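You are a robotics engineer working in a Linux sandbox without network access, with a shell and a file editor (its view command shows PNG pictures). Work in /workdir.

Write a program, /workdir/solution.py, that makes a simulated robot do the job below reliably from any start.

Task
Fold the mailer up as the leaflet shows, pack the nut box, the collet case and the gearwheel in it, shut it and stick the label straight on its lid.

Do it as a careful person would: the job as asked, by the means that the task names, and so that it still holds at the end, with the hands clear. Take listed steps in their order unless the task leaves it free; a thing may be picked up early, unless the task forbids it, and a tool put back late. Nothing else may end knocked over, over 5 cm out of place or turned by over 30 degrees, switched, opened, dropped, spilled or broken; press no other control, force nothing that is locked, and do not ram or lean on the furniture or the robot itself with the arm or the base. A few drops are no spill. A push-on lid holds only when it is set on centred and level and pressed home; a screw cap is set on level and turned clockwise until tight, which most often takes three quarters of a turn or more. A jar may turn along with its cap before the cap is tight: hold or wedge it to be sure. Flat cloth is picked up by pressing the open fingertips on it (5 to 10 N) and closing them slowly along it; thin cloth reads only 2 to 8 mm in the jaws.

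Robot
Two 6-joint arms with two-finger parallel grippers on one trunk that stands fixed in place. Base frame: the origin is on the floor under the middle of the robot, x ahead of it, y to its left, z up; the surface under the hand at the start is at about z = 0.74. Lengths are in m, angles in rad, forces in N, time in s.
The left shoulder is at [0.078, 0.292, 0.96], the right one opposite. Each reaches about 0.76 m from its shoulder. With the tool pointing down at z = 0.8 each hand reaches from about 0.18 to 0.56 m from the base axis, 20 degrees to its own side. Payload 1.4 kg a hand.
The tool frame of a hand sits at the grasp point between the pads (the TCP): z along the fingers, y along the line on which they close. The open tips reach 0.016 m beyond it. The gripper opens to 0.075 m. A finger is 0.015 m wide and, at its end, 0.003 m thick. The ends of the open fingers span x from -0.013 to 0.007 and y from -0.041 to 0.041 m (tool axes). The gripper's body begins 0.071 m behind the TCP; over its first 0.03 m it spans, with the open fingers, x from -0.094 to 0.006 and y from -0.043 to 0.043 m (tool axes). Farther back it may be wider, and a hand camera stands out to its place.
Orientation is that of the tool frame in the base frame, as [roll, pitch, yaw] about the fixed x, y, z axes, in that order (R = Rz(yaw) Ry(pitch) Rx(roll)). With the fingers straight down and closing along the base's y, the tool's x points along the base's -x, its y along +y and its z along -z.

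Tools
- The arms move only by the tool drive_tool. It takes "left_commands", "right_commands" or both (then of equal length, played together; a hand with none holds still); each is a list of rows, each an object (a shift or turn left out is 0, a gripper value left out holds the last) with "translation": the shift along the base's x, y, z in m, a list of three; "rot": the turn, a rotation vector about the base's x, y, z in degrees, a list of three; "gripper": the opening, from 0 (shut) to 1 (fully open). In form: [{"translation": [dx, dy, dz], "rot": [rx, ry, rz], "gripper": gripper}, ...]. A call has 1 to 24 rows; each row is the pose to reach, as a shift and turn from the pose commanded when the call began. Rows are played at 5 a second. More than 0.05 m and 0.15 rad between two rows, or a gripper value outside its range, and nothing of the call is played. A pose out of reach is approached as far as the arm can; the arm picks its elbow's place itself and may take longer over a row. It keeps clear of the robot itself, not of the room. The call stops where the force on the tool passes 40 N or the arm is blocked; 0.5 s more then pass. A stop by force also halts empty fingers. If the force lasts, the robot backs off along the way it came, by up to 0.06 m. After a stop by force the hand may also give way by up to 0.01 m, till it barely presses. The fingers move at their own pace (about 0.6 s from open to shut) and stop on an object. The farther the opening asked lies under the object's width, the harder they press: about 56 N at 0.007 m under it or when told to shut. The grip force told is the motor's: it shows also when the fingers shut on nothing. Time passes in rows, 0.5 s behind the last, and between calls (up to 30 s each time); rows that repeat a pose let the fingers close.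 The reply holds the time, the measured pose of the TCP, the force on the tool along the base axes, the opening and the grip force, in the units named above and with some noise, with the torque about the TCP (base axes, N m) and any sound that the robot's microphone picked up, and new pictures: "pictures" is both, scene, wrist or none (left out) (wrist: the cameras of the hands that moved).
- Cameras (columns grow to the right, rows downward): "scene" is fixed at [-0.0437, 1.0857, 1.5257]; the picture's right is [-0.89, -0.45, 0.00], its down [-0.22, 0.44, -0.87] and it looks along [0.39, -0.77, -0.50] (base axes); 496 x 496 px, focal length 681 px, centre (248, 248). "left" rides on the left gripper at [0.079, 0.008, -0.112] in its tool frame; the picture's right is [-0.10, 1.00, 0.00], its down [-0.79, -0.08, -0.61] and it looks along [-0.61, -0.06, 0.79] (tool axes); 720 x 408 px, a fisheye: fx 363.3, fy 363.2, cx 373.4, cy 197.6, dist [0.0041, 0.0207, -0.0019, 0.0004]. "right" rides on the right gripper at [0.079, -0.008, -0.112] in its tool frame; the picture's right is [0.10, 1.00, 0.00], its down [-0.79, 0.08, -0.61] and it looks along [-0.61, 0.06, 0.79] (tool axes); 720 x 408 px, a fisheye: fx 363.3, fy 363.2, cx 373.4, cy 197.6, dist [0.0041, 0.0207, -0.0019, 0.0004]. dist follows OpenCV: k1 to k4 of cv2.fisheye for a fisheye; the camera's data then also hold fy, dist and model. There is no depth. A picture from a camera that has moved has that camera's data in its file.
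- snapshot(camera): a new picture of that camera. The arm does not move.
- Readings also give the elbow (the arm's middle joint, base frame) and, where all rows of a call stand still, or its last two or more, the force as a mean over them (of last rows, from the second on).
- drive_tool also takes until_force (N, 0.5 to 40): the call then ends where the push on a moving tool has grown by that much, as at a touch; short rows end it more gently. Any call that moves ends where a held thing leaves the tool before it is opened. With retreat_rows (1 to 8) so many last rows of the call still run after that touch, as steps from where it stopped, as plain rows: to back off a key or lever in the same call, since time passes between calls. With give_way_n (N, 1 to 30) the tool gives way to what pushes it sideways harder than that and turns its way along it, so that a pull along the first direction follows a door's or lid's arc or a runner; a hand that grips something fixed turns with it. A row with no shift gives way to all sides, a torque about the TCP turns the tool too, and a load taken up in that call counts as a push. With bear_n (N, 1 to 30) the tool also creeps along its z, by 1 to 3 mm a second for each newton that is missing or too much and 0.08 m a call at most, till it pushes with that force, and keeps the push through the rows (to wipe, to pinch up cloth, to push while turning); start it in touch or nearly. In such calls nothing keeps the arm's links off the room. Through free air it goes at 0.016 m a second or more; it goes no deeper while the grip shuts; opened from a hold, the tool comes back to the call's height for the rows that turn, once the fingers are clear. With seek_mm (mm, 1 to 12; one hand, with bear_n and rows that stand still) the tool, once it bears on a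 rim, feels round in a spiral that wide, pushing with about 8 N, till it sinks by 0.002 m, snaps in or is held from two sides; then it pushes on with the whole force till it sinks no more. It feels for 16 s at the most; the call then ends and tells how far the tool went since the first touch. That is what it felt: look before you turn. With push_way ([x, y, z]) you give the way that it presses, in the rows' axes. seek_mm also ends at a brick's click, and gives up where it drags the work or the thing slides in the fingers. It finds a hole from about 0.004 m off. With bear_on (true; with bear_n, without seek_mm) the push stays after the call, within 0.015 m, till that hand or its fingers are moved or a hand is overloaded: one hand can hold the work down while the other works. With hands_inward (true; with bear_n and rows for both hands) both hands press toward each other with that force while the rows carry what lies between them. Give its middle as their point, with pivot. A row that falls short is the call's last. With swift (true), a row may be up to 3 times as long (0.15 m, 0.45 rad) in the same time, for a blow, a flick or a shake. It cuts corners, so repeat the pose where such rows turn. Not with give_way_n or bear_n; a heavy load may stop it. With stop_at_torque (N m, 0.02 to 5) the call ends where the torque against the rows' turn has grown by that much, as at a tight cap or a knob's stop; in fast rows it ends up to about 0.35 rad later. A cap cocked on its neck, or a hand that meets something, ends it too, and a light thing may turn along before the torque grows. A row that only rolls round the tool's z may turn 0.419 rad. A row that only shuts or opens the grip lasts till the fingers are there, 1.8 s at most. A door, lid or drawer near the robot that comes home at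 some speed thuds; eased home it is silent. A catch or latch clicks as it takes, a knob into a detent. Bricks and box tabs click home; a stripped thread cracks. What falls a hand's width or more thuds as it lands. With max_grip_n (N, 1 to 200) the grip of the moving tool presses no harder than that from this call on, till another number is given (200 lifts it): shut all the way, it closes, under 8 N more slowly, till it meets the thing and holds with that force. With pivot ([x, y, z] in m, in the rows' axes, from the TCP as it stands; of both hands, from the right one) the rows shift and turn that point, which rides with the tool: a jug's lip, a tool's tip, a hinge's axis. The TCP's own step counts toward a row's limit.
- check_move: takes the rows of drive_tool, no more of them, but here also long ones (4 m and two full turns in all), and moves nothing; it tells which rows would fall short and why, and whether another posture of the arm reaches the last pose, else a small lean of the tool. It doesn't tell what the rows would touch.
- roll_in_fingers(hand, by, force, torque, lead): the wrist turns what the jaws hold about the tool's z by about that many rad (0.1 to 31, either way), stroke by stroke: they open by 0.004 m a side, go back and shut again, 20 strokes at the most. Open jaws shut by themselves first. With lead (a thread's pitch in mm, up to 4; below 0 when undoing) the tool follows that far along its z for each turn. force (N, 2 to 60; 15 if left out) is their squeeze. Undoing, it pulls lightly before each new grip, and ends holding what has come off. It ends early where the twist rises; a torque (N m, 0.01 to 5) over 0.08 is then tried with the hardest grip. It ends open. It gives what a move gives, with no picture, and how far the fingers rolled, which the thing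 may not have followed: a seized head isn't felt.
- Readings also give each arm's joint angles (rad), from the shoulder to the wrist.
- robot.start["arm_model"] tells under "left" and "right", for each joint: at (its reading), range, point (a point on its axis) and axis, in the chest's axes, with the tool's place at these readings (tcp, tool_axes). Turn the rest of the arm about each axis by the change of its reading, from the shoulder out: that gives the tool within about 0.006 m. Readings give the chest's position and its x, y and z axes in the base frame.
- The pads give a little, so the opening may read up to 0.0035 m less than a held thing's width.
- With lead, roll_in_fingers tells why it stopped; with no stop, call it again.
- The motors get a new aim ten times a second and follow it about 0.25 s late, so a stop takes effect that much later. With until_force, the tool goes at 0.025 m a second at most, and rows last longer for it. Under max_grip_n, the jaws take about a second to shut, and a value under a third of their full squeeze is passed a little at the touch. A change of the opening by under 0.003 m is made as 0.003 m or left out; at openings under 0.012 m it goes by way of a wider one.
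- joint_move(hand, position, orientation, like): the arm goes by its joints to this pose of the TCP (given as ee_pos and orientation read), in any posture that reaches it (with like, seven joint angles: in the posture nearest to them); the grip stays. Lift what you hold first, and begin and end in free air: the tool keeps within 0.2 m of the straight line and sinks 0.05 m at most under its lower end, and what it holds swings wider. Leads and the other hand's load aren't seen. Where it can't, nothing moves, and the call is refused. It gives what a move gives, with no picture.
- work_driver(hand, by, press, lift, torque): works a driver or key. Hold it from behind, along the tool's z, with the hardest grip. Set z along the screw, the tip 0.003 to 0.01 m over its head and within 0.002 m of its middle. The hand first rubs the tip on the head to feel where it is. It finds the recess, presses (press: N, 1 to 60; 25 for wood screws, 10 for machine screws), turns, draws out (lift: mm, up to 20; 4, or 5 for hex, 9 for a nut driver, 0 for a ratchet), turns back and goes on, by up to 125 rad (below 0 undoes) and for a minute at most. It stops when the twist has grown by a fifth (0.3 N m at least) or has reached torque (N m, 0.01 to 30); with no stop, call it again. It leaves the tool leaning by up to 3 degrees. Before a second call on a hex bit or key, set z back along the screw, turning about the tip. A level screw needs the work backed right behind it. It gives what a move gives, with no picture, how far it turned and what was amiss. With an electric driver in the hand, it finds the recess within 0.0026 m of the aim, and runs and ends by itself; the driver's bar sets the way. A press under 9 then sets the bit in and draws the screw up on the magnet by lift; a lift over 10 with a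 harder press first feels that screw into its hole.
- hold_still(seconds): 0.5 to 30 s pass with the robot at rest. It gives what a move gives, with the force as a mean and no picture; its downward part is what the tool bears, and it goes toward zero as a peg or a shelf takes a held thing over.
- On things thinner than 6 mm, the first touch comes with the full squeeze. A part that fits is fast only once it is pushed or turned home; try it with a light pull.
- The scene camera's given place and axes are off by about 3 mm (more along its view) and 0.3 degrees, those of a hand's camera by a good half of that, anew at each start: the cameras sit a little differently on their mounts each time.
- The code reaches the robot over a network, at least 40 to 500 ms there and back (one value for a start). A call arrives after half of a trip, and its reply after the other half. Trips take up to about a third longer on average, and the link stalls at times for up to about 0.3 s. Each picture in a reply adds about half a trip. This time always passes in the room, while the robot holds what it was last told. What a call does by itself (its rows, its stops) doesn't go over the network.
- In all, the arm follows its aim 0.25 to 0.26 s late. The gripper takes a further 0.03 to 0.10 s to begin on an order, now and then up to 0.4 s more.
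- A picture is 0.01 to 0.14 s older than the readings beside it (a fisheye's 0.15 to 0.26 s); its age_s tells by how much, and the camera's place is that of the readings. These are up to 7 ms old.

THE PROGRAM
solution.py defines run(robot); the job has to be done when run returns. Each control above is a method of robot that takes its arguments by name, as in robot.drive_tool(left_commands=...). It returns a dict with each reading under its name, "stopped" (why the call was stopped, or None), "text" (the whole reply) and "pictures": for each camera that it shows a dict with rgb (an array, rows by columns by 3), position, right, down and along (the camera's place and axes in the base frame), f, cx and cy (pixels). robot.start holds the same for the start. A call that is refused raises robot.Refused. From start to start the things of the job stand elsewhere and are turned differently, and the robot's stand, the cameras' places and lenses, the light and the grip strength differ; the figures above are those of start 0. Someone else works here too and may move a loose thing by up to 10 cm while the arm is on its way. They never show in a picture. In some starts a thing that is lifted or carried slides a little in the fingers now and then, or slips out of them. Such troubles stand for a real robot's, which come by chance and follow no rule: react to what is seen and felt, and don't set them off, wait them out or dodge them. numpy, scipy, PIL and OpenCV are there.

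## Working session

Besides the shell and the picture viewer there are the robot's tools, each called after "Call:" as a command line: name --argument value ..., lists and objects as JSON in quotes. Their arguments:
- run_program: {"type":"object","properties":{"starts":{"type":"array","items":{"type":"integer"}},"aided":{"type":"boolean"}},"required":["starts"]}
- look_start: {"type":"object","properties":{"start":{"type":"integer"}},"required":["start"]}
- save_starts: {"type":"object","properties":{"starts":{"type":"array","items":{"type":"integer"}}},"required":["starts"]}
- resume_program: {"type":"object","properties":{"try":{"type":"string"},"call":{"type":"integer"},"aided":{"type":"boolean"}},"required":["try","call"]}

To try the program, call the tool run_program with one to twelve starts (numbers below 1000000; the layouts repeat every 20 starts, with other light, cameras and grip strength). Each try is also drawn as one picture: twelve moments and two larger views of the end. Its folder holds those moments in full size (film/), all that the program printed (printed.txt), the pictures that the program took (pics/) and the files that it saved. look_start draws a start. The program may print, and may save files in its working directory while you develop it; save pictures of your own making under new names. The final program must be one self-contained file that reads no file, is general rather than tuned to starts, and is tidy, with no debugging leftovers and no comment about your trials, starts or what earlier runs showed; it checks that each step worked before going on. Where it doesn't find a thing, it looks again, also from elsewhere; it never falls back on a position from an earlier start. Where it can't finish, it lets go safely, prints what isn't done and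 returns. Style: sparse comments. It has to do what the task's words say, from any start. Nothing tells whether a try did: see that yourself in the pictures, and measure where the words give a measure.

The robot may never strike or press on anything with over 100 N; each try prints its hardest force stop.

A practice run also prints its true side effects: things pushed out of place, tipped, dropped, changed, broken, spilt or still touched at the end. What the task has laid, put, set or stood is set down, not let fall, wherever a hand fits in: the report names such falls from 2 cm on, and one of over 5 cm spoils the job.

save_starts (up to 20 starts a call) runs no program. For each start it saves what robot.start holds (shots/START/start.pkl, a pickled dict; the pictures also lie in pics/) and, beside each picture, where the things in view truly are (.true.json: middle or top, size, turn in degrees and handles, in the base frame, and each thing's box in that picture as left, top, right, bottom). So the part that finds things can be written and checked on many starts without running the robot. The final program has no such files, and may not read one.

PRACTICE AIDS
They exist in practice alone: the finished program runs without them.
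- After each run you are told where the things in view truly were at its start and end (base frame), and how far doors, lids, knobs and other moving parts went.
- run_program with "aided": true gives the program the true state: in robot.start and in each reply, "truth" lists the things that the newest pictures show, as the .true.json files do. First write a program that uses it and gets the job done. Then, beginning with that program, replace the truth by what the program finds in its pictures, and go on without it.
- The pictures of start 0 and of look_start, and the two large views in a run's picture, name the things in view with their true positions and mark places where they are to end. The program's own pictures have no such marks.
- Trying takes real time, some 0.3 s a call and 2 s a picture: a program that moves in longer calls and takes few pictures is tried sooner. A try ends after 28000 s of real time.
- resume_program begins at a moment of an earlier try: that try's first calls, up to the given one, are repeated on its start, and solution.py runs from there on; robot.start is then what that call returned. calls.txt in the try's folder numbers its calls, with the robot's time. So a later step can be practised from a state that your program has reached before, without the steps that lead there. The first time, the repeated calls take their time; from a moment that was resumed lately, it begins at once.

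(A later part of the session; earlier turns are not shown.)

```bash
cd /workdir/sol; cat p1.py
```

```text
"""Fold the mailer, pack it, shut it and label it.

Lengths are in mm, forces in N, joint angles in rad and all other angles in degrees.
The mailer's frame lies under the middle of its base: x toward the lid, y to the left, z up.
"""
import math
import re
from contextlib import suppress
from functools import partial
from itertools import chain

import cv2
import numpy as np
from scipy.spatial.distance import cdist
from scipy.spatial.transform import Rotation

TABLE = 740.0
UP = np.array([0.0, 0.0, 1.0])
DOWN = np.diag([-1.0, 1.0, -1.0])


class Trouble(Exception):
    """A step did not go as planned."""


# ---------------------------------------------------------------- geometry

def sin(a):
    return math.sin(math.radians(a))


def cos(a):
    return math.cos(math.radians(a))


def rotv(v):
    return cv2.Rodrigues(np.array(v, float))[0]


def logr(R):
    return Rotation.from_matrix(R).as_rotvec()


def rx(a):
    return rotv([math.radians(a), 0, 0])


def ry(a):
    return rotv([0, math.radians(a), 0])


def rz(a):
    return rotv([0, 0, math.radians(a)])


def pose(p=(0, 0, 0), R=np.eye(3)):
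    T = np.eye(4)
    T[:3, :3], T[:3, 3] = R, p
    return T


def inv(T):
    return pose(-T[:3, :3].T @ T[:3, 3], T[:3, :3].T)


def apply(T, P):
    return np.asarray(P, float) @ T[:3, :3].T + T[:3, 3]


def heading(T):
    return math.degrees(math.atan2(T[1, 0], T[0, 0]))


def on_table(x, y, yaw=0):
    return pose([x, y, TABLE], rz(yaw))


def gap(A, B):
    """Distance and angle between two poses."""
    return np.linalg.norm(B[:3, 3] - A[:3, 3]), math.degrees(np.linalg.norm(logr(B[:3, :3] @ A[:3, :3].T)))


def between(A, B, u):
    return pose(A[:3, 3] + (B[:3, 3] - A[:3, 3]) * u, rotv(logr(B[:3, :3] @ A[:3, :3].T) * u) @ A[:3, :3])


def row_count(A, B, step, turn):
    d, a = gap(A, B)
    return max(1, math.ceil(max(d / step, a / turn) - 1e-6))


def back(T, d, up=0):
    """The tool pose T drawn back along the fingers and raised."""
    return pose(up * UP - d * T[:3, 2]) @ T


def pitched(yaw, pitch, roll=0):
    return rz(yaw) @ ry(-pitch) @ rx(roll) @ DOWN


def leaning(side, yaw, toward, lean):
    """Fingers that lean toward an azimuth; both azimuths count inward for the given side."""
    return rotv(math.radians(lean) * np.array([sin(-side * toward), -cos(toward), 0])) @ rz(-side * yaw) @ DOWN


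# ---------------------------------------------------------------- the blank

CARD = 3.0


def cut_blank():
    """Each panel as (parent, point on its hinge, hinge axis, outline)."""
    def mirrored(half):
        return half + [(x, -y) for x, y in half[::-1] if y]

    notch = [(-116.5 + 10 * cos(a), 10 * sin(a)) for a in (0, 30, 60, 90)]
    panels = {
        'base': (None, (0, 0), (1, 0), mirrored([(-51.5, 83.2), (51.5, 83.2)])),
        'front': ('base', (-51.5, 0), (-1, 0), mirrored(notch + [(-116.5, 80), (-51.5, 80)])),
        'back': ('base', (51.5, 0), (1, 0), mirrored([(51.5, 80), (116.5, 80)])),
        'lid': ('back', (116.5, 0), (1, 0), mirrored([(116.5, 72.5), (215.5, 72.5)])),
        'flap': ('lid', (215.5, 0), (1, 0), mirrored([(215.5, 68), (258, 68), (266, 65), (272, 59), (275, 50)]))}
    ear = [(54.5, 80), (54.5, 125), (57, 128), (99, 128), (112, 105), (114.5, 80)]
    inner = [(-49, 155.1), (-46.5, 218.1), (-9, 218.1), (-9, 221), (9, 221), (9, 218.1), (46.5, 218.1), (49, 155.1)]
    wing = [(118.5, 72.5), (121, 83), (128, 97), (141, 113), (157, 125), (165, 128), (190, 128), (209, 72.5)]
    for n, s in (('left ', 1), ('right ', -1)):
        for name, parent, y, outline in (
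                ('front ear', 'front', 80, [(-x, y) for x, y in ear]), ('back ear', 'back', 80, ear),
                ('outer', 'base', 83.2, [(-53, 83.2), (-53, 148.3), (53, 148.3), (53, 83.2)]),
                ('top', n + 'outer', 148.3, [(-49, 148.3), (-49, 155.1), (49, 155.1), (49, 148.3)]),
                ('inner', n + 'top', 155.1, inner), ('wing', 'lid', 72.5, wing)):
            panels[n + name] = (parent, (0, s * y), (0, s), [(x, s * y) for x, y in outline])
    return {name: (parent, np.r_[hinge, CARD / 2], np.array([d[1], -d[0], 0.0]), np.array(outline, np.float32))
            for name, (parent, hinge, d, outline) in panels.items()}


PANELS = cut_blank()
HINGES = list(PANELS)[1:]


def unfold(frame, folds):
    """The frame of each panel, to be applied to its coordinates on the flat blank."""
    T = {'base': frame}
    for name in HINGES:
        parent, hinge, axis, _ = PANELS[name]
        R = rotv(axis * math.radians(folds.get(name, 0)))
        T[name] = T[parent] @ pose(hinge - R @ hinge, R)
    return T


# ---------------------------------------------------------------- arms

JOINTS = [0, 1, 3, 4, 5, 6]
STIFFNESS = 1e3 * np.array([80, 80, 80, 10, 10, 10.0])
# How far off each arm may be: joint zeros, joint gains, shoulder shift and tilt, camera shift and turn.
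ARM_DOUBT = np.r_[0.015, 0.02, 0.02, 0.035, 0.035, 0.045, [0.008] * 6, 2, 2, 2, 0.008, 0.018, 1.8, 1.8, 4, [0.003] * 3]
TURN_WEIGHT = 30
TRUNK = 168, 848  # its front face and its top
TIP = np.array([-3.0, 0, 16])
FINGER = np.array([(-3, 2, 12, 5), (0, 3, 0, 5), (-16, 3, 0, 5)] + [(x, 5, -20, 6) for x in (-2, -19, -36)]
                  + [(x, 8, -38, 8) for x in (-4, -32, -60)] + [(x, 15, -53, 14) for x in (-8, -46, -84)], float)
PALM = np.array([(x, y, -71, 15) for x in (-81, -55, -30, -5) for y in (-31, 0, 31)]
                + [(-44, 0, z, 36) for z in (-115, -155)] + [(-44, 0, z, 50) for z in (-205, -265)]
                + [(15, 0, -126, 13), (42, 0, -126, 13), (83, 0, -119, 27)], float)


def hand_parts(opening):
    """Spheres (x, y, z, radius) in the tool frame: two fingers and the rest of the hand."""
    return [(FINGER + [0, opening / 2, 0, 0]) * [1, s, 1, 1] for s in (1, -1)] + [PALM]


class Arm:
    """The kinematics of one arm, its errors, its readings and what it was last told."""

    def __init__(self, name, start):
        model, chest = start['arm_model'][name], np.array(start['chest position'])
        self.name, self.side = name, 1 if name == 'left' else -1
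        self.q0, self.limits = np.array(model['at'])[JOINTS], np.array(model['range'])[JOINTS] + [0.08, -0.08]
        self.limits[2, 0] = 0.4  # a straight elbow misreads forces
        self.points = 1e3 * (np.array(model['point'])[JOINTS] + chest)
        self.axes = np.array(model['axis'])[JOINTS]
        self.axes /= np.linalg.norm(self.axes, axis=1)[:, None]
        self.cross = np.cross(np.eye(3), self.axes[:, None])
        self.tool = pose(1e3 * (model['tcp'] + chest), Rotation.from_matrix(np.transpose(model['tool_axes'])).as_matrix())
        self.errors = np.zeros(len(ARM_DOUBT))
        self.contact = TIP
        self.cast = np.full(3, 4.7)
        self.read(start)
        self.forget()
        self.in_step = True

    def read(self, reply):
        get = lambda key: reply[f'{self.name}_{key}']
        self.q = np.array(get('joint angles'))[JOINTS]
        self.reading = pose(1e3 * np.array(get('ee_pos')), Rotation.from_euler('xyz', get('orientation')).as_matrix())
        self.opening, self.grip = 1e3 * get('opening'), get('gripper_force')

    def forget(self):
        """After a stop the arm stands where it is, and its aim is not exactly known."""
        self.command, self.goal, self.force, self.torque = self.reading, self.pose(), np.zeros(3), np.zeros(3)
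        self.in_step = False

    def chain(self, q):
        """Joint points, joint axes and tool pose, for one posture or many."""
        a = (np.asarray(q) - self.q0)[..., None, None]
        T = np.zeros(a.shape[:-2] + (4, 4))
        T[..., :3, :3] = np.eye(3) + np.sin(a) * self.cross + (1 - np.cos(a)) * (self.cross @ self.cross)
        T[..., :3, 3] = self.points - (T[..., :3, :3] @ self.points[..., None])[..., 0]
        T[..., 3, 3] = 1
        for i in range(1, 6):
            T[..., i, :, :] = T[..., i - 1, :, :] @ T[..., i, :, :]
        R = T[..., :3, :3]
        return ((R @ self.points[..., None])[..., 0] + T[..., :3, 3], (R @ self.axes[..., None])[..., 0],
                T[..., 5, :, :] @ self.tool)

    def fk(self, q):
        return self.chain(q)[2]

    def jacobian(self, q):
        """The tool pose, and how each joint shifts the contact point and turns the tool."""
        points, axes, T = self.chain(q)
        return T, np.vstack([np.cross(axes, apply(T, self.contact) - points).T, axes.T])

    def ik(self, G, q, rounds=40):
        """The posture for pose G and by how much it misses. At a limit the turn gives way, not the contact point."""
        for _ in range(rounds):
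            T, J = self.jacobian(q)
            J[3:] *= TURN_WEIGHT
            miss = np.r_[apply(G - T, self.contact), TURN_WEIGHT * cv2.Rodrigues(G[:3, :3] @ T[:3, :3].T)[0].ravel()]
            for _ in range(3):
                dq = np.linalg.solve(J.T @ J + (3 + 5 * np.linalg.norm(miss)) * np.eye(6), J.T @ miss)
                barred = (q <= self.limits[:, 0]) & (dq < 0) | (q >= self.limits[:, 1]) & (dq > 0)
                if not barred.any():
                    break
                J[:, barred] = 0
            if np.abs(dq).max() < 1e-4:
                break
            q = np.clip(q + dq / max(1, np.abs(dq).max() / 0.4), *self.limits.T)
        return q, np.linalg.norm(miss)

    def posture(self, G):
        return min((self.ik(G, q) for q in (self.q, self.q0)), key=lambda found: round(found[1]))

    def offsets(self, q):
        return self.errors[:6] + self.errors[6:12] * (q - self.q0)

    def shoulder(self):
        R = rotv([*self.errors[15:17], 0])
        return pose(self.errors[12:15] + self.points[0] - R @ self.points[0], R)

    def corrected(self, q, reading):
        return self.shoulder() @ self.fk(q + self.offsets(q)) @ inv(self.fk(q)) @ reading

    def pose(self):
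        return self.corrected(self.q, self.reading)

    def lag(self):
        return apply(self.goal, self.contact) - apply(self.pose(), self.contact)

    def command_for(self, G, q, force):
        """The pose to ask for, so that the soft arm truly is at G while it pushes with this force."""
        G = inv(self.shoulder()) @ G
        for _ in range(4):
            q, miss = self.ik(G, q)
            if miss > 15:
                raise Trouble(f'a pose is out of reach of the {self.name} hand')
            bend = self.jacobian(q)[1].T @ np.r_[force, self.torque] / STIFFNESS
            asked = np.clip(q - self.offsets(q) + bend, *(self.limits + [-0.06, 0.06]).T)
            centres, radii = self.spheres([q, asked], 50)
            beyond = centres[..., ::2] - TRUNK
            depth = (radii + 4 - np.linalg.norm(np.maximum(beyond, 0), axis=2) - np.minimum(beyond.max(2), 0)).max()
            if depth < 0.5:
                break
            point, R = apply(G, self.contact), ry(min(depth / 2, 6))  # lean away from the trunk
            G = pose(point - R @ point, R) @ G
        return self.fk(asked), q

    def spheres(self, Q, opening):
        """Centres and radii of spheres that fill the hand and the forearm, for each posture."""
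        points, _, T = self.chain(Q)
        hand = np.vstack(hand_parts(opening))
        centres = hand[:, :3] @ T[:, :3, :3].transpose(0, 2, 1) + T[:, None, :3, 3]
        u = np.array([0, 0.3, 0.6, 0.9])[:, None]
        return (np.concatenate([centres, points[:, 3:4] * (1 - u) + points[:, 2:3] * u], 1),
                np.r_[hand[:, 3], [48] * len(u)])


def block(frame, low, high, margin):
    low, high = np.array(low, float), np.array(high, float)
    return frame @ pose((low + high) / 2), (high - low) / 2, margin


class Body:
    """Plays paths of true tool poses, with forces, on the two arms."""

    def __init__(self, robot):
        self.robot = robot
        self.left, self.right = self.arms = Arm('left', robot.start), Arm('right', robot.start)
        self.left.other, self.right.other = self.right, self.left
        self.clicks = 0

    def call(self, tool, **arguments):
        try:
            reply = getattr(self.robot, tool)(**arguments)
        except self.robot.Refused as refusal:
            raise Trouble(str(refusal)) from None
        if 'left_ee_pos' in reply:
            for arm in self.arms:
                arm.read(reply)
        self.clicks += bool(re.search(r'heard.*click', reply['text']))
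        return reply

    def wait(self, seconds):
        self.call('hold_still', seconds=seconds)

    def move(self, plans, step=30, turn=7, hold=0, **options):
        """Each plan is (poses, force, opening); force and opening are one value or a list with one for each pose.

        A single force is reached gradually, at the end of the move.
        """
        ways = {arm: [arm.goal] + plan[0] for arm, plan in plans.items()}
        marks = []
        for i in range(len(next(iter(ways.values()))) - 1):
            n = max(row_count(way[i], way[i + 1], step, turn) for way in ways.values())
            marks += [(i, k / n) for k in range(1, n + 1)]
        marks += marks[-1:] * hold
        rows, last = [], {arm: arm.command for arm in plans}
        q, start = {arm: arm.q for arm in plans}, {arm: arm.force for arm in plans}
        for k, (i, u) in enumerate(marks):
            row = {}
            for arm, (_, force, opening) in plans.items():
                listed = lambda v: v[min(max(i - 1, 0), len(v) - 1)] * (1 - u) + v[min(i, len(v) - 1)] * u
                if np.ndim(force) == 2:
                    arm.force = listed(force)
                elif force is not None:
                    arm.force = start[arm] + (force - start[arm]) * (k + 1) / len(marks)
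                arm.goal = between(ways[arm][i], ways[arm][i + 1], u)
                command, q[arm] = arm.command_for(arm.goal, q[arm], arm.force)
                row[arm] = command, listed(opening) if np.ndim(opening) else opening
            rows += self.rows_to(last, row, 45, 8)
            last = {arm: row[arm][0] for arm in plans}
        self.play(rows, options)

    @staticmethod
    def rows_to(poses, row, step, turn):
        n = max(row_count(poses[arm], row[arm][0], step, turn) for arm in row)
        return [{arm: (between(poses[arm], T, k / n), opening) for arm, (T, opening) in row.items()}
                for k in range(1, n + 1)]

    def play(self, rows, options, tries=4):
        while rows:
            commands = {}
            for arm in rows[0]:
                commands[arm.name + '_commands'] = listed = []
                for T, opening in (row[arm] for row in rows[:24]):
                    listed.append({'translation': ((T[:3, 3] - arm.command[:3, 3]) / 1e3).tolist(),
                                   'rot': np.degrees(logr(T[:3, :3] @ arm.command[:3, :3].T)).tolist()})
                    if opening is not None:
                        listed[-1]['gripper'] = float(np.clip(opening / 75, 0, 1))
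                arm.command = T
            reply = self.call('drive_tool', **commands, **options)
            why = reply['stopped'] or ''
            if 'left the tool' in why and tries:
                idle = {arm: (arm.command, None) for arm in self.arms}
                rows = [{**idle, **row} for row in rows[int(re.findall(r'\d+', why)[0]) - 1:]]
                for arm in self.arms:
                    arm.command, arm.in_step = arm.reading, False
                rows[:1] = self.rows_to({arm: arm.command for arm in self.arms}, rows[0], 20, 4)
                tries -= 1
                continue
            short = re.search(r'^(left|right) hand.*', reply['text'], re.M)
            if why or short:
                for arm in self.arms:
                    arm.forget()
                raise Trouble(why or short[0])
            rows = rows[24:]

    def get_in_step(self, arm):
        """In free air, make the robot's aim exactly the one that is kept here."""
        if not arm.in_step:
            like = np.zeros(7)
            like[JOINTS] = arm.q
            with suppress(Trouble):
                self.call('joint_move', hand=arm.name, position=(arm.command[:3, 3] / 1e3).tolist(), like=like.tolist(),
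                          orientation=Rotation.from_matrix(arm.command[:3, :3]).as_euler('xyz').tolist())
                arm.in_step = True

    def intrusion(self, arm, Q, opening, blocks):
        """How far the arm reaches into the margins round the blocks and the other arm, for each posture."""
        centres, radii = arm.spheres(np.atleast_2d(Q), opening)
        frames, half, margin = map(np.array, zip(*blocks))
        P = centres.reshape(-1, 3)
        out = np.abs((P - frames[:, None, :3, 3]) @ frames[:, :3, :3]) - half[:, None]
        distance = np.sqrt((np.maximum(out, 0) ** 2).sum(2)) + np.minimum(out.max(2), 0) - margin[:, None]
        others, sizes = arm.other.spheres([arm.other.q + arm.other.offsets(arm.other.q)], arm.other.opening)
        nearest = np.minimum(distance.min(0), (cdist(P, others[0]) - sizes - 20).min(1))
        return (radii - nearest.reshape(len(centres), -1)).max(1)

    def route(self, arm, G, opening, blocks):
        """Postures that lead to pose G and keep clear of things."""
        first = arm.ik(arm.goal, arm.q)[0]
        last, miss = arm.posture(G)
        if miss > 15:
            raise Trouble(f'a pose is out of reach of the {arm.name} hand')
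        at_start, at_end = self.intrusion(arm, [first, last], opening, blocks)

        def judge(vias):
            stops = [first, *vias, last]
            Q = np.vstack([np.linspace(a, b, 2 + int(np.abs(b - a) @ [16, 16, 14, 10, 8, 5]))[:-1]
                           for a, b in zip(stops, stops[1:])] + [last])
            run = np.r_[0, np.cumsum(np.linalg.norm(np.diff(Q, axis=0) * [400, 400, 350, 250, 200, 120], axis=1))]
            allowed = np.maximum(0, np.maximum(at_start - run / 4, at_end - (run[-1] - run) / 4))
            excess = np.maximum(0, self.intrusion(arm, Q, opening, blocks) - allowed)
            return (excess ** 2).sum() + run[-1] / 30, excess.max(), vias, Q

        best = judge(np.linspace(first, last, 4)[1:3])
        if best[1] > 2:
            backs = (0, 0), (50, 20), (20, 80), (70, 130)
            outs, ins = ([arm.ik(back(T, *b), q, 15)[0] for b in backs] for T, q in ((arm.goal, first), (G, last)))
            best = min([best] + [judge(np.array([a, b])) for a in outs for b in ins], key=lambda found: found[0])
        random = np.random.default_rng(0)
        for k in range(250):
            if best[1] < 3:
                break
            shift = random.normal(size=(2, 6)) * (random.random((2, 6)) < 0.5) * (0.08, 0.3)[k % 2]
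            best = min(best, judge(np.clip(best[2] + shift, *arm.limits.T)), key=lambda found: found[0])
        return list(arm.fk(best[3][1:-1])) + [G], best[1]
```

```bash
cd /workdir/sol; cat p2.py
```

```text
# ---------------------------------------------------------------- pictures

TABLE_TINT = np.array([-0.43, 0, -0.19])


def small_move(v):
    return pose(v[:3], rotv(v[3:]))


def twist(axis, point):
    return np.r_[np.cross(point, axis), axis]


def twists_of(T):
    """Shifts along and turns about the axes of a frame."""
    return [np.r_[a, 0, 0, 0] for a in T[:3, :3].T] + [twist(a, T[:3, 3]) for a in T[:3, :3].T]


def sample(image, uv):
    uv = uv.astype(np.float32)
    return cv2.remap(image, uv[..., 0], uv[..., 1], cv2.INTER_LINEAR)


def climb(score, start, steps, halvings):
    """Pattern search for the best score."""
    x, steps = np.array(start, float), np.array(steps, float)
    best = score(x)
    for _ in range(halvings + 1):
        for _ in range(8):
            before = best
            for i in np.flatnonzero(steps):
                for sign in (1, -1):
                    trial = x.copy()
                    trial[i] += sign * steps[i]
                    value = score(trial)
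                    if value > best:
                        x, best = trial, value
                        break
            if best == before:
                break
        steps /= 2
    return x, best


class View:
    """A picture from a hand camera, with its colour cast taken out and the hands masked."""

    def __init__(self, arm, picture):
        self.arm, self.q, self.reading, self.opening = arm, arm.q, arm.reading, arm.opening
        self.focal, self.centre = np.array([picture['f'], picture['fy']]), np.array([picture['cx'], picture['cy']])
        self.lens = np.r_[picture['dist'][::-1], 1]
        axes = Rotation.from_matrix(np.transpose([picture['right'], picture['down'], picture['along']])).as_matrix()
        self.mount = inv(arm.reading) @ pose(1e3 * np.array(picture['position']), axes)
        self.slip = np.zeros(6)
        self.place()
        log = np.log(cv2.GaussianBlur(picture['rgb'].astype(np.float32), (0, 0), 0.8) + 4)
        tint = (log - log[..., 1:2])[::4, ::4]
        table = (np.abs(tint - TABLE_TINT).max(2) < 0.17) & (log[::4, ::4, 1] > 3.9)
        if table.sum() > 300:
            arm.cast = np.median(tint[table], 0) - TABLE_TINT + np.percentile(log[::4, ::4, 1][table], 70)
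        log -= np.float32(arm.cast)
        self.light, self.red, self.blue = log.mean(2), log[..., 0] - log[..., 1], log[..., 2] - log[..., 1]
        self.card = np.clip(np.minimum((self.red - self.blue - 0.17) / 0.15, (self.red + 0.13) / 0.12), -1, 1)
        solid = lambda mask, size: cv2.morphologyEx(np.uint8(mask), cv2.MORPH_OPEN, np.ones((size, size))) > 0
        self.free = np.float32(~solid((self.light < -0.55) & (np.abs(self.red) < 0.16) & (np.abs(self.blue) < 0.2), 5))
        for hand, margin in ((arm, 1.5), (arm.other, 6)):
            self.mask_hand(hand, margin)
        red, blue = cv2.blur(self.red, (5, 5)), cv2.blur(self.blue, (5, 5))
        brown = (self.card > -0.5) & ((red < np.interp(self.light, [-1, -0.5], [0, 0.04])) | (blue > -0.8 * red))
        self.clear = self.free * ~solid(brown, 7)
        card = self.card * self.clear - 0.5 * (self.free - self.clear)
        self.coarse = cv2.resize(card, None, fx=1 / 3, fy=1 / 3, interpolation=cv2.INTER_AREA)

    def place(self):
        self.camera = (self.arm.corrected(self.q, self.reading) @ self.mount
                       @ small_move(self.arm.errors[17:]) @ small_move(self.slip))

    def mask_hand(self, hand, margin):
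        corners = np.vstack([np.eye(3), -np.eye(3)]) @ self.camera[:3, :3].T
        for part in hand_parts(hand.opening):
            part = part[:12] if hand is self.arm else part[:14]
            P = (apply(hand.pose(), part[:, :3])[:, None] + (part[:, 3, None, None] + margin) * corners).reshape(-1, 3)
            P = P[apply(inv(self.camera), P)[:, 2] > 10]
            if len(P) > 2:
                cv2.fillConvexPoly(self.free, cv2.convexHull(np.int32(self.project(P))), 0)

    def project(self, P):
        Y = (P - self.camera[:3, 3]) @ self.camera[:3, :3]
        r = np.hypot(Y[..., 0], Y[..., 1]) + 1e-9
        t = np.minimum(np.arctan2(r, Y[..., 2]), 1.6)
        return self.centre + self.focal * Y[..., :2] * (t * np.polyval(self.lens, t * t) / r)[..., None]

    def rays(self, uv):
        xy = (uv - self.centre) / self.focal
        t = r = np.linalg.norm(xy, axis=-1, keepdims=True) + 1e-9
        for _ in range(5):
            t = r / np.polyval(self.lens, t * t)
        return np.concatenate([np.sin(t) * xy / r, np.cos(t)], -1) @ self.camera[:3, :3].T

    def at_height(self, uv, z):
        rays = self.rays(uv)
        return self.camera[:3, 3] + rays * (z - self.camera[2, 3]) / np.minimum(rays[..., 2:], -1e-3)

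    def across(self, P, along, outward):
        """For points on edges: their pixels, the edges' normals there, and how twists shift the edges."""
        uv = self.project(P)
        J = np.stack([self.project(P + 0.01 * e) - uv for e in np.eye(3)], 2) / 0.01
        n = np.einsum('nij,nj->ni', J, along)[:, ::-1] * [1, -1]
        n /= np.linalg.norm(n, axis=1, keepdims=True) + 1e-9
        g = np.einsum('ni,nij->nj', n, J)
        sign = np.where((g * outward).sum(1, keepdims=True) < 0, -1, 1)
        return uv, n * sign, np.c_[g, np.cross(P, g)] * sign

    def profiles(self, image, uv, normals, reach):
        return sample(image, uv[:, None] + np.arange(-reach - 3, reach + 3.1, 0.5)[:, None] * normals[:, None])


def strongest(steps, reach):
    """Where along each profile the step is largest, near ones preferred; also its size and index."""
    places = np.arange(-reach, reach + 0.1, 0.5)
    k = (steps * (1 - 0.4 * (places / reach) ** 2)).argmax(1)
    size = steps[np.arange(len(k)), k]
    weight = np.maximum(steps - 0.6 * size[:, None], 0) * (np.abs(places - places[k, None]) < 2.1) + 1e-9
    return (weight * places).sum(1) / weight.sum(1), size, k


def falls(profiles):
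    return (profiles[:, 2:-10] + profiles[:, 4:-8] - profiles[:, 8:-4] - profiles[:, 10:-2]) / 2


# ---------------------------------------------------------------- following the mailer

def edge_samples():
    found = []
    for index, (*_, outline) in enumerate(PANELS.values()):
        turning = np.sign(cv2.contourArea(outline, True))
        for a, b in zip(outline, np.roll(outline, -1, 0)):
            length = np.linalg.norm(b - a)
            t = (b - a) / length
            for u in np.linspace(3, length - 3, int(length / 5.5)) if length > 11 else ():
                found.append([index, *(a + u * t), CARD / 2, *t, 0, turning * t[1], -turning * t[0], 0])
    found = np.array(found)
    return found[:, 0].astype(int), found[:, 1:4], found[:, 4:7], found[:, 7:]


def panel_map():
    image = np.full((600, 600), -1, np.int16)
    for index, (*_, outline) in enumerate(PANELS.values()):
        cv2.fillPoly(image, [np.int32((outline[:, ::-1] + 300) * 8)], index, shift=3)
    return image


def carries(hinge, name):
    return name is not None and (name == hinge or carries(hinge, PANELS[name][0]))


EDGE_PANEL, EDGE_POINT, EDGE_ALONG, EDGE_OUT = edge_samples()
PANEL_MAP = panel_map()
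CARRIED = np.array([[True] * 3 + [carries(hinge, name) for hinge in HINGES] for name in PANELS])
OUTLINES = [np.vstack([np.linspace([*a, CARD / 2], [*b, CARD / 2], 1 + int(np.linalg.norm(b - a) / 30), False)
                       for a, b in zip(outline, np.roll(outline, -1, 0))]) for *_, outline in PANELS.values()]
SLIP_DOUBT = np.r_[[0.7] * 3, [0.002] * 3]
# The outline of a finger's end as its camera sees it: point, direction and outward side.
FINGER_EDGES = np.array([(x, 0.2, 16, 1, 0, 0, 0, -1, 0) for x in (1, -1, -3, -5)]
                        + [(4, 6.87 - 0.185 * z, z, 0, -0.18, 1, 0, 1, 0) for z in (14, 12, 10, 8)]
                        + [(4, y, 18.3, 0, 1, 0, 0, 0, 1) for y in (1.8, 2.1, 2.4)])


def first_hit(T, origin, rays):
    """Distance to and index of the first panel on each ray."""
    o = np.einsum('kji,kj->ki', T[:, :3, :3], origin - T[:, :3, 3])
    d = rays @ T[:, :3, :3]
    t = (CARD / 2 - o[:, None, 2]) / (d[..., 2] + 1e-12)
    cell = np.clip(o[:, None, :2] + t[..., None] * d[..., :2] + 300.5, 0, 599).astype(int)
    t[(PANEL_MAP[cell[..., 0], cell[..., 1]] != np.arange(len(T))[:, None]) | (t < 0)] = np.inf
    return t.min(0), t.argmin(0)


class Tracker:
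    """A Kalman filter over the mailer's place, its folds and the errors of both arms."""
    SHAPE = 3 + len(HINGES)

    def __init__(self, arms):
        self.doubt = np.diag(np.r_[300, 300, 90, [0.3] * len(HINGES), ARM_DOUBT, ARM_DOUBT] ** 2)
        self.state = np.zeros(len(self.doubt))
        self.slots = dict(zip(arms, np.arange(self.SHAPE, len(self.state)).reshape(2, -1)))
        for arm, slots in self.slots.items():
            arm.errors = self.state[slots[0]:slots[-1] + 1]

    @property
    def frame(self):
        return on_table(*self.state[:3])

    @property
    def folds(self):
        return dict(zip(HINGES, self.state[3:].tolist()))

    def reset(self, index, value, doubt):
        self.state[index] = value
        self.doubt[index] = self.doubt[:, index] = 0
        self.doubt[index, index] = doubt ** 2

    def expect(self, hinge, angle, doubt):
        self.reset(3 + HINGES.index(hinge), angle, doubt)

    def doubt_of(self, hinge):
        return np.diag(self.doubt)[3 + HINGES.index(hinge)] ** 0.5

    def expect_at(self, frame, mm, degrees):
        for index, (value, doubt) in enumerate(((frame[0, 3], mm), (frame[1, 3], mm), (heading(frame), degrees))):
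            self.reset(index, value, doubt)

    def unsettle(self, mm, degrees, folds):
        drift = np.r_[mm, mm, degrees, [folds] * len(HINGES), np.tile(np.r_[[0.001] * 6, [0] * 17], 2)]
        self.doubt += np.diag(drift ** 2)

    @staticmethod
    def panels(shape):
        return np.array(list(unfold(on_table(*shape[:3]), dict(zip(HINGES, shape[3:]))).values()))

    def cover(self, views, shape):
        """How well the mailer in this shape covers what looks like card."""
        P = np.vstack([apply(T, outline) for T, outline in zip(self.panels(shape), OUTLINES)])
        total, ends = 0, np.cumsum([len(outline) for outline in OUTLINES])[:-1]
        for view in views:
            image = np.zeros(view.coarse.shape, np.uint8)
            for polygon in np.split(np.int32((view.project(P) - 1) / 3 * 16), ends):
                cv2.fillPoly(image, [polygon], 1, shift=4)
            total += view.coarse[image > 0].sum()
        return total

    def search(self, views, wide):
        """A rough shape from the covered area alone."""
        prior, doubt = self.state[:self.SHAPE].copy(), np.sqrt(np.diag(self.doubt))[:self.SHAPE]
        doubt[:3] = np.maximum(doubt[:3], [60, 60, 20] if wide else 0)
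        score = lambda shape: self.cover(views, shape) - 6 * np.log1p(((shape - prior) / doubt) ** 2 / 2).sum()
        shape, loose = prior.copy(), 3 + np.flatnonzero(doubt[3:] > 6)
        place = np.r_[np.minimum(doubt[:3], [32, 32, 8]), np.zeros(len(HINGES))]
        for _ in range(2):
            if doubt[0] > 2:
                shape = climb(score, shape, place, 1 + int(math.log2(place[0] / 2)))[0]
            for i in loose:
                trials = np.tile(shape, (25, 1))
                trials[:, i] = np.clip(prior[i] + np.linspace(-3, 3, 25) * doubt[i], -20, 150)
                shape = max([shape, *trials], key=score)
        return shape

    def measure(self, view, reach):
        """Offsets of the seen edges from the expected ones, their weights, and how the state moves them."""
        T, eye = self.panels(self.state[:self.SHAPE]), view.camera[:3, 3]
        R = T[EDGE_PANEL, :3, :3]
        P, along, out = (np.einsum('nij,nj->ni', R, v) for v in (EDGE_POINT, EDGE_ALONG, EDGE_OUT))
        P += T[EDGE_PANEL, :3, 3]
        distance = np.linalg.norm(P - eye, axis=1)
        sight = (P - eye) / distance[:, None]
        facing, side = (R[:, :, 2] * sight).sum(1), (out * sight).sum(1)
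        uv, n, _ = view.across(P, along, out)
        seen = (sample(view.clear, uv[None])[0] > 0.99) & (first_hit(T, eye, sight)[0] > distance - 6)
        rim = P - (np.sign(facing) * np.clip(side / 0.05, -1, 1))[:, None] * R[:, :, 2] * CARD / 2
        behind, which = first_hit(T, eye, view.rays(view.project(rim) + 3 * n))
        outer = np.isinf(behind)
        seen &= outer | (behind > distance + 8) | (np.abs((T[which, :3, 2] * R[:, :, 2]).sum(1)) < 0.8)
        seen &= np.abs((along * sight).sum(1)) < 0.95
        if not seen.any():
            return np.zeros(0), np.zeros(0), np.zeros((0, len(self.state) + 6)), np.zeros(0, bool)
        outer = outer[seen]
        uv, n, rows = view.across(np.where(outer[:, None], rim[seen], P[seen]), along[seen], out[seen])

        card, clear = (view.profiles(image, uv, n, reach) for image in (view.card, view.clear))
        usable = np.minimum(clear[:, :-12], clear[:, 12:]) > 0.99
        offset, size, _ = strongest(falls(card) * usable, reach)
        light = view.profiles(view.light, uv, n, reach)
        contrast = np.abs(falls(light))
        inner_offset, inner_size, _ = strongest(contrast * usable * (np.minimum(card[:, :-12], card[:, 12:]) > 0), reach)
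        offset = np.where(outer, offset, inner_offset)
        weight = np.where(outer, size > 0.8, 0.25 * (inner_size > 0.15))

        shape = [np.r_[1, 0, 0, 0, 0, 0], np.r_[0, 1, 0, 0, 0, 0], twist(UP, T[0, :3, 3]) * math.radians(1)]
        shape += [twist(F[:3, :3] @ PANELS[name][2], apply(F, PANELS[name][1])) * math.radians(1)
                  for name, F in zip(HINGES, T[1:])]
        arm = view.arm
        points, axes, _ = arm.chain(view.q + arm.offsets(view.q))
        joints = np.c_[np.cross(points, axes), axes]
        errors = np.vstack([joints, joints * (view.q - arm.q0)[:, None], twists_of(pose(arm.points[0]))[:5],
                            twists_of(view.camera)])
        J = np.zeros((len(uv), len(self.state) + 6))
        J[:, :self.SHAPE] = rows @ np.transpose(shape) * CARRIED[EDGE_PANEL[seen]]
        J[:, self.slots[arm]] = -rows @ errors.T
        J[:, -6:] = -rows @ errors[-6:].T
        return offset, weight, J, outer & usable[:, usable.shape[1] // 2] & ((weight > 0) | (light[:, -4] > -0.55))

    def refine(self, views, shape):
        """Fit edges, beginning from a rough shape. Returns the share of the outline that fits and the new doubt."""
        n = len(self.state)
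        prior = np.r_[self.state, np.zeros(6 * len(views))]
        known = np.diag(np.r_[np.zeros(n), np.tile(SLIP_DOUBT ** -2, len(views))])
        known[:n, :n] = np.linalg.inv(self.doubt)
        x = np.r_[shape, self.state[self.SHAPE:], np.concatenate([view.slip for view in views])]
        for reach in (14, 10, 7, 5, 4, 3):
            self.adopt(views, x)
            offset, weight, parts, outer = zip(*(self.measure(view, reach) for view in views))
            J = np.vstack([np.c_[part[:, :n], np.kron(np.eye(len(views))[i], part[:, n:])] for i, part in enumerate(parts)])
            offset, weight, outer = map(np.concatenate, (offset, weight, outer))
            step = np.zeros(len(x))
            for _ in range(4):
                w = weight / (1 + ((offset - J @ step) / (0.3 * reach)) ** 2) ** 2 / (0.5 * reach) ** 2
                H = known + J.T @ (J * w[:, None])
                step = np.linalg.solve(H, J.T @ (w * offset) + known @ (prior - x))
            x = x + step
        self.adopt(views, x)
        good = (weight > 0) & (np.abs(offset - J @ step) < 2)
        return (good & outer).sum() / (outer.sum() + 10), np.linalg.inv(H)[:n, :n]

    def adopt(self, views, x):
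        self.state[:] = x[:len(self.state)]
        for view, slip in zip(views, x[len(self.state):].reshape(-1, 6)):
            view.slip = slip
            view.place()

    def observe(self, views):
        """Update the state from pictures; False if the mailer cannot be made out in them."""
        before, doubt, slips = self.state.copy(), self.doubt.copy(), [view.slip for view in views]
        for wide in (False, True):
            shape = self.search(views, wide)
            if wide:
                self.unsettle(60, 20, 4)
            self.fit, fitted = self.refine(views, shape)
            if self.fit > 0.6:
                self.doubt = fitted
                return True
            self.doubt = doubt.copy()
            self.adopt(views, np.concatenate([before, *slips]))
        return False

    def find_flat(self, view):
        """The place of the flat blank in a picture from an arm that is not calibrated yet."""
        v, u = np.nonzero(cv2.erode(view.coarse, np.ones((7, 7))) > 0.5)
        P = view.at_height(3.0 * np.c_[u, v], TABLE)
        P = P[(np.abs(P[:, 0] - 450) < 300) & (np.abs(P[:, 1]) < 500)]
        if len(P) < 200:
            return None
        score = lambda place: self.cover([view], np.r_[place, [0] * len(HINGES)])
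        starts = [np.r_[np.median(P[:, :2], 0) - 50 * rz(yaw)[:2, 0], yaw] for yaw in range(-60, 61, 30)]
        return on_table(*max((climb(score, start, [32, 32, 8], 3) for start in starts), key=lambda found: found[1])[0])

    def observe_flat(self, view):
        found = self.find_flat(view)
        if found is None:
            return False
        if self.doubt[0, 0] > 100 ** 2:
            self.expect_at(found, 99, 30)
        shift = inv(view.camera) @ self.frame @ inv(found) @ view.camera
        view.slip = np.r_[shift[:3, 3], logr(shift[:3, :3])]
        view.place()
        return self.observe([view])

    def check_mount(self, view):
        """The open fingertips show how the camera truly sits on the hand."""
        edges = np.vstack([(FINGER_EDGES + np.eye(9)[1] * view.opening / 2) * np.tile([1, s, 1], 3) for s in (1, -1)])
        slots = self.slots[view.arm][17:]
        mount, known = self.state[slots].copy(), np.linalg.inv(self.doubt[np.ix_(slots, slots)])
        for reach in (9, 6, 4, 3):
            view.camera = view.mount @ small_move(mount)
            uv, n, rows = view.across(edges[:, :3], edges[:, 3:6], edges[:, 6:])
            light = view.profiles(np.exp(view.light), uv, n, reach)
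            offset, size, _ = strongest(-falls(light) * (light[:, :-12] < 0.65), reach)
            J = -rows @ np.transpose(twists_of(view.camera))
            w = (size > 0.12) / (1 + (offset / reach * 2) ** 2) / 0.8 ** 2
            H = known + J.T @ (J * w[:, None])
            mount += np.linalg.solve(H, J.T @ (w * offset) + known @ (self.state[slots] - mount))
        self.state[slots], self.doubt[np.ix_(slots, slots)] = mount, np.linalg.inv(H)
        view.place()


# ---------------------------------------------------------------- loose things

def prism(outline, *heights):
    return np.array([(x, y, z) for x, y in outline for z in heights])


def rectangle(length, width):
    return [(a * length / 2, b * width / 2) for a in (-1, 0, 1) for b in (-1, 0, 1)]


SHAPES = {'nut box': prism(rectangle(56, 36), 0, 17), 'collet case': prism(rectangle(59, 37), 0, 10),
          'gearwheel': prism([(19 * cos(a), 19 * sin(a)) for a in range(0, 360, 20)], 8, 12),
          'label': prism(rectangle(85, 60), 0)}
ITEMS = list(SHAPES)[:3]


def colour_of(view, name):
    """How much each pixel looks like this thing, from -1 to 1; print and small parts are closed over."""
    if name == 'nut box':
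        like = (view.blue - view.red - 0.65) / 0.3
    elif name == 'collet case':
        like = np.minimum(view.red + 0.15, cv2.dilate(view.red + view.blue, np.ones((11, 11))) - 0.15) / 0.1
    elif name == 'gearwheel':
        like = np.minimum(np.minimum(view.light + 0.1, view.red + 0.2) / 0.1, (0.4 - view.red + view.blue) / 0.06)
    else:
        like = np.minimum((view.light - 0.15) / 0.15, (0.14 - np.maximum(np.abs(view.red), -view.blue)) / 0.05)
    size = int(np.clip(4800 / (view.camera[2, 3] - TABLE), 17, 45)) | 1
    disc = cv2.getStructuringElement(cv2.MORPH_ELLIPSE, (size, size))
    return cv2.morphologyEx(np.clip(cv2.medianBlur(like, 3), -1, 1), cv2.MORPH_CLOSE, disc)


def fill(view, like, P):
    """The summed likeness within the outline of these points, and the outline's area."""
    hull = cv2.convexHull(np.float32(view.project(P)))[:, 0]
    low, high = np.int32(hull.min(0)) - 1, np.int32(hull.max(0)) + 3
    low, high = np.maximum(low, 0), np.minimum(high, like.shape[::-1])
    if (high <= low).any():
        return 0, 1
    mask = np.zeros(4 * (high - low)[::-1], np.uint8)
    cv2.fillConvexPoly(mask, np.int32((hull - low + 0.375) * 64), 255, shift=4)
    mask = cv2.resize(mask, tuple(high - low), interpolation=cv2.INTER_AREA)
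    return (mask * like[low[1]:high[1], low[0]:high[0]]).sum() / 255, cv2.contourArea(hull)


def find_thing(view, name, height, where):
    """The pose of a thing that lies at this height and at a point that `where` accepts, or None."""
    like, shape = colour_of(view, name) * view.free, SHAPES[name]
    posed = lambda p: pose([p[0], p[1], height], rz(p[2]))
    score = lambda p: fill(view, like, apply(posed(p), shape))[0]
    _, _, stats, centres = cv2.connectedComponentsWithStats(np.uint8(like > 0))
    best, found = 0.6, None
    for area, centre in zip(stats[1:, 4], view.at_height(centres[1:], height + shape[:, 2].mean())):
        if area < 80 or not where(centre) or not 0.4 < area / fill(view, like, apply(posed(centre), shape))[1] < 1.8:
            continue
        starts = [np.r_[centre[:2], yaw] for yaw in (range(-60, 91, 30) if name != 'gearwheel' else [0])]
        place, inside = climb(score, max(starts, key=score), [4, 4, 8 * (name != 'gearwheel')], 4)
        size = fill(view, like, apply(posed(place), shape))[1]
        spill = fill(view, np.maximum(like, 0), apply(posed(place), 1.5 * shape))[0] - inside
        if (inside - 0.5 * spill) / size > best:
            best, found = (inside - 0.5 * spill) / size, posed(place)
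    return found
```

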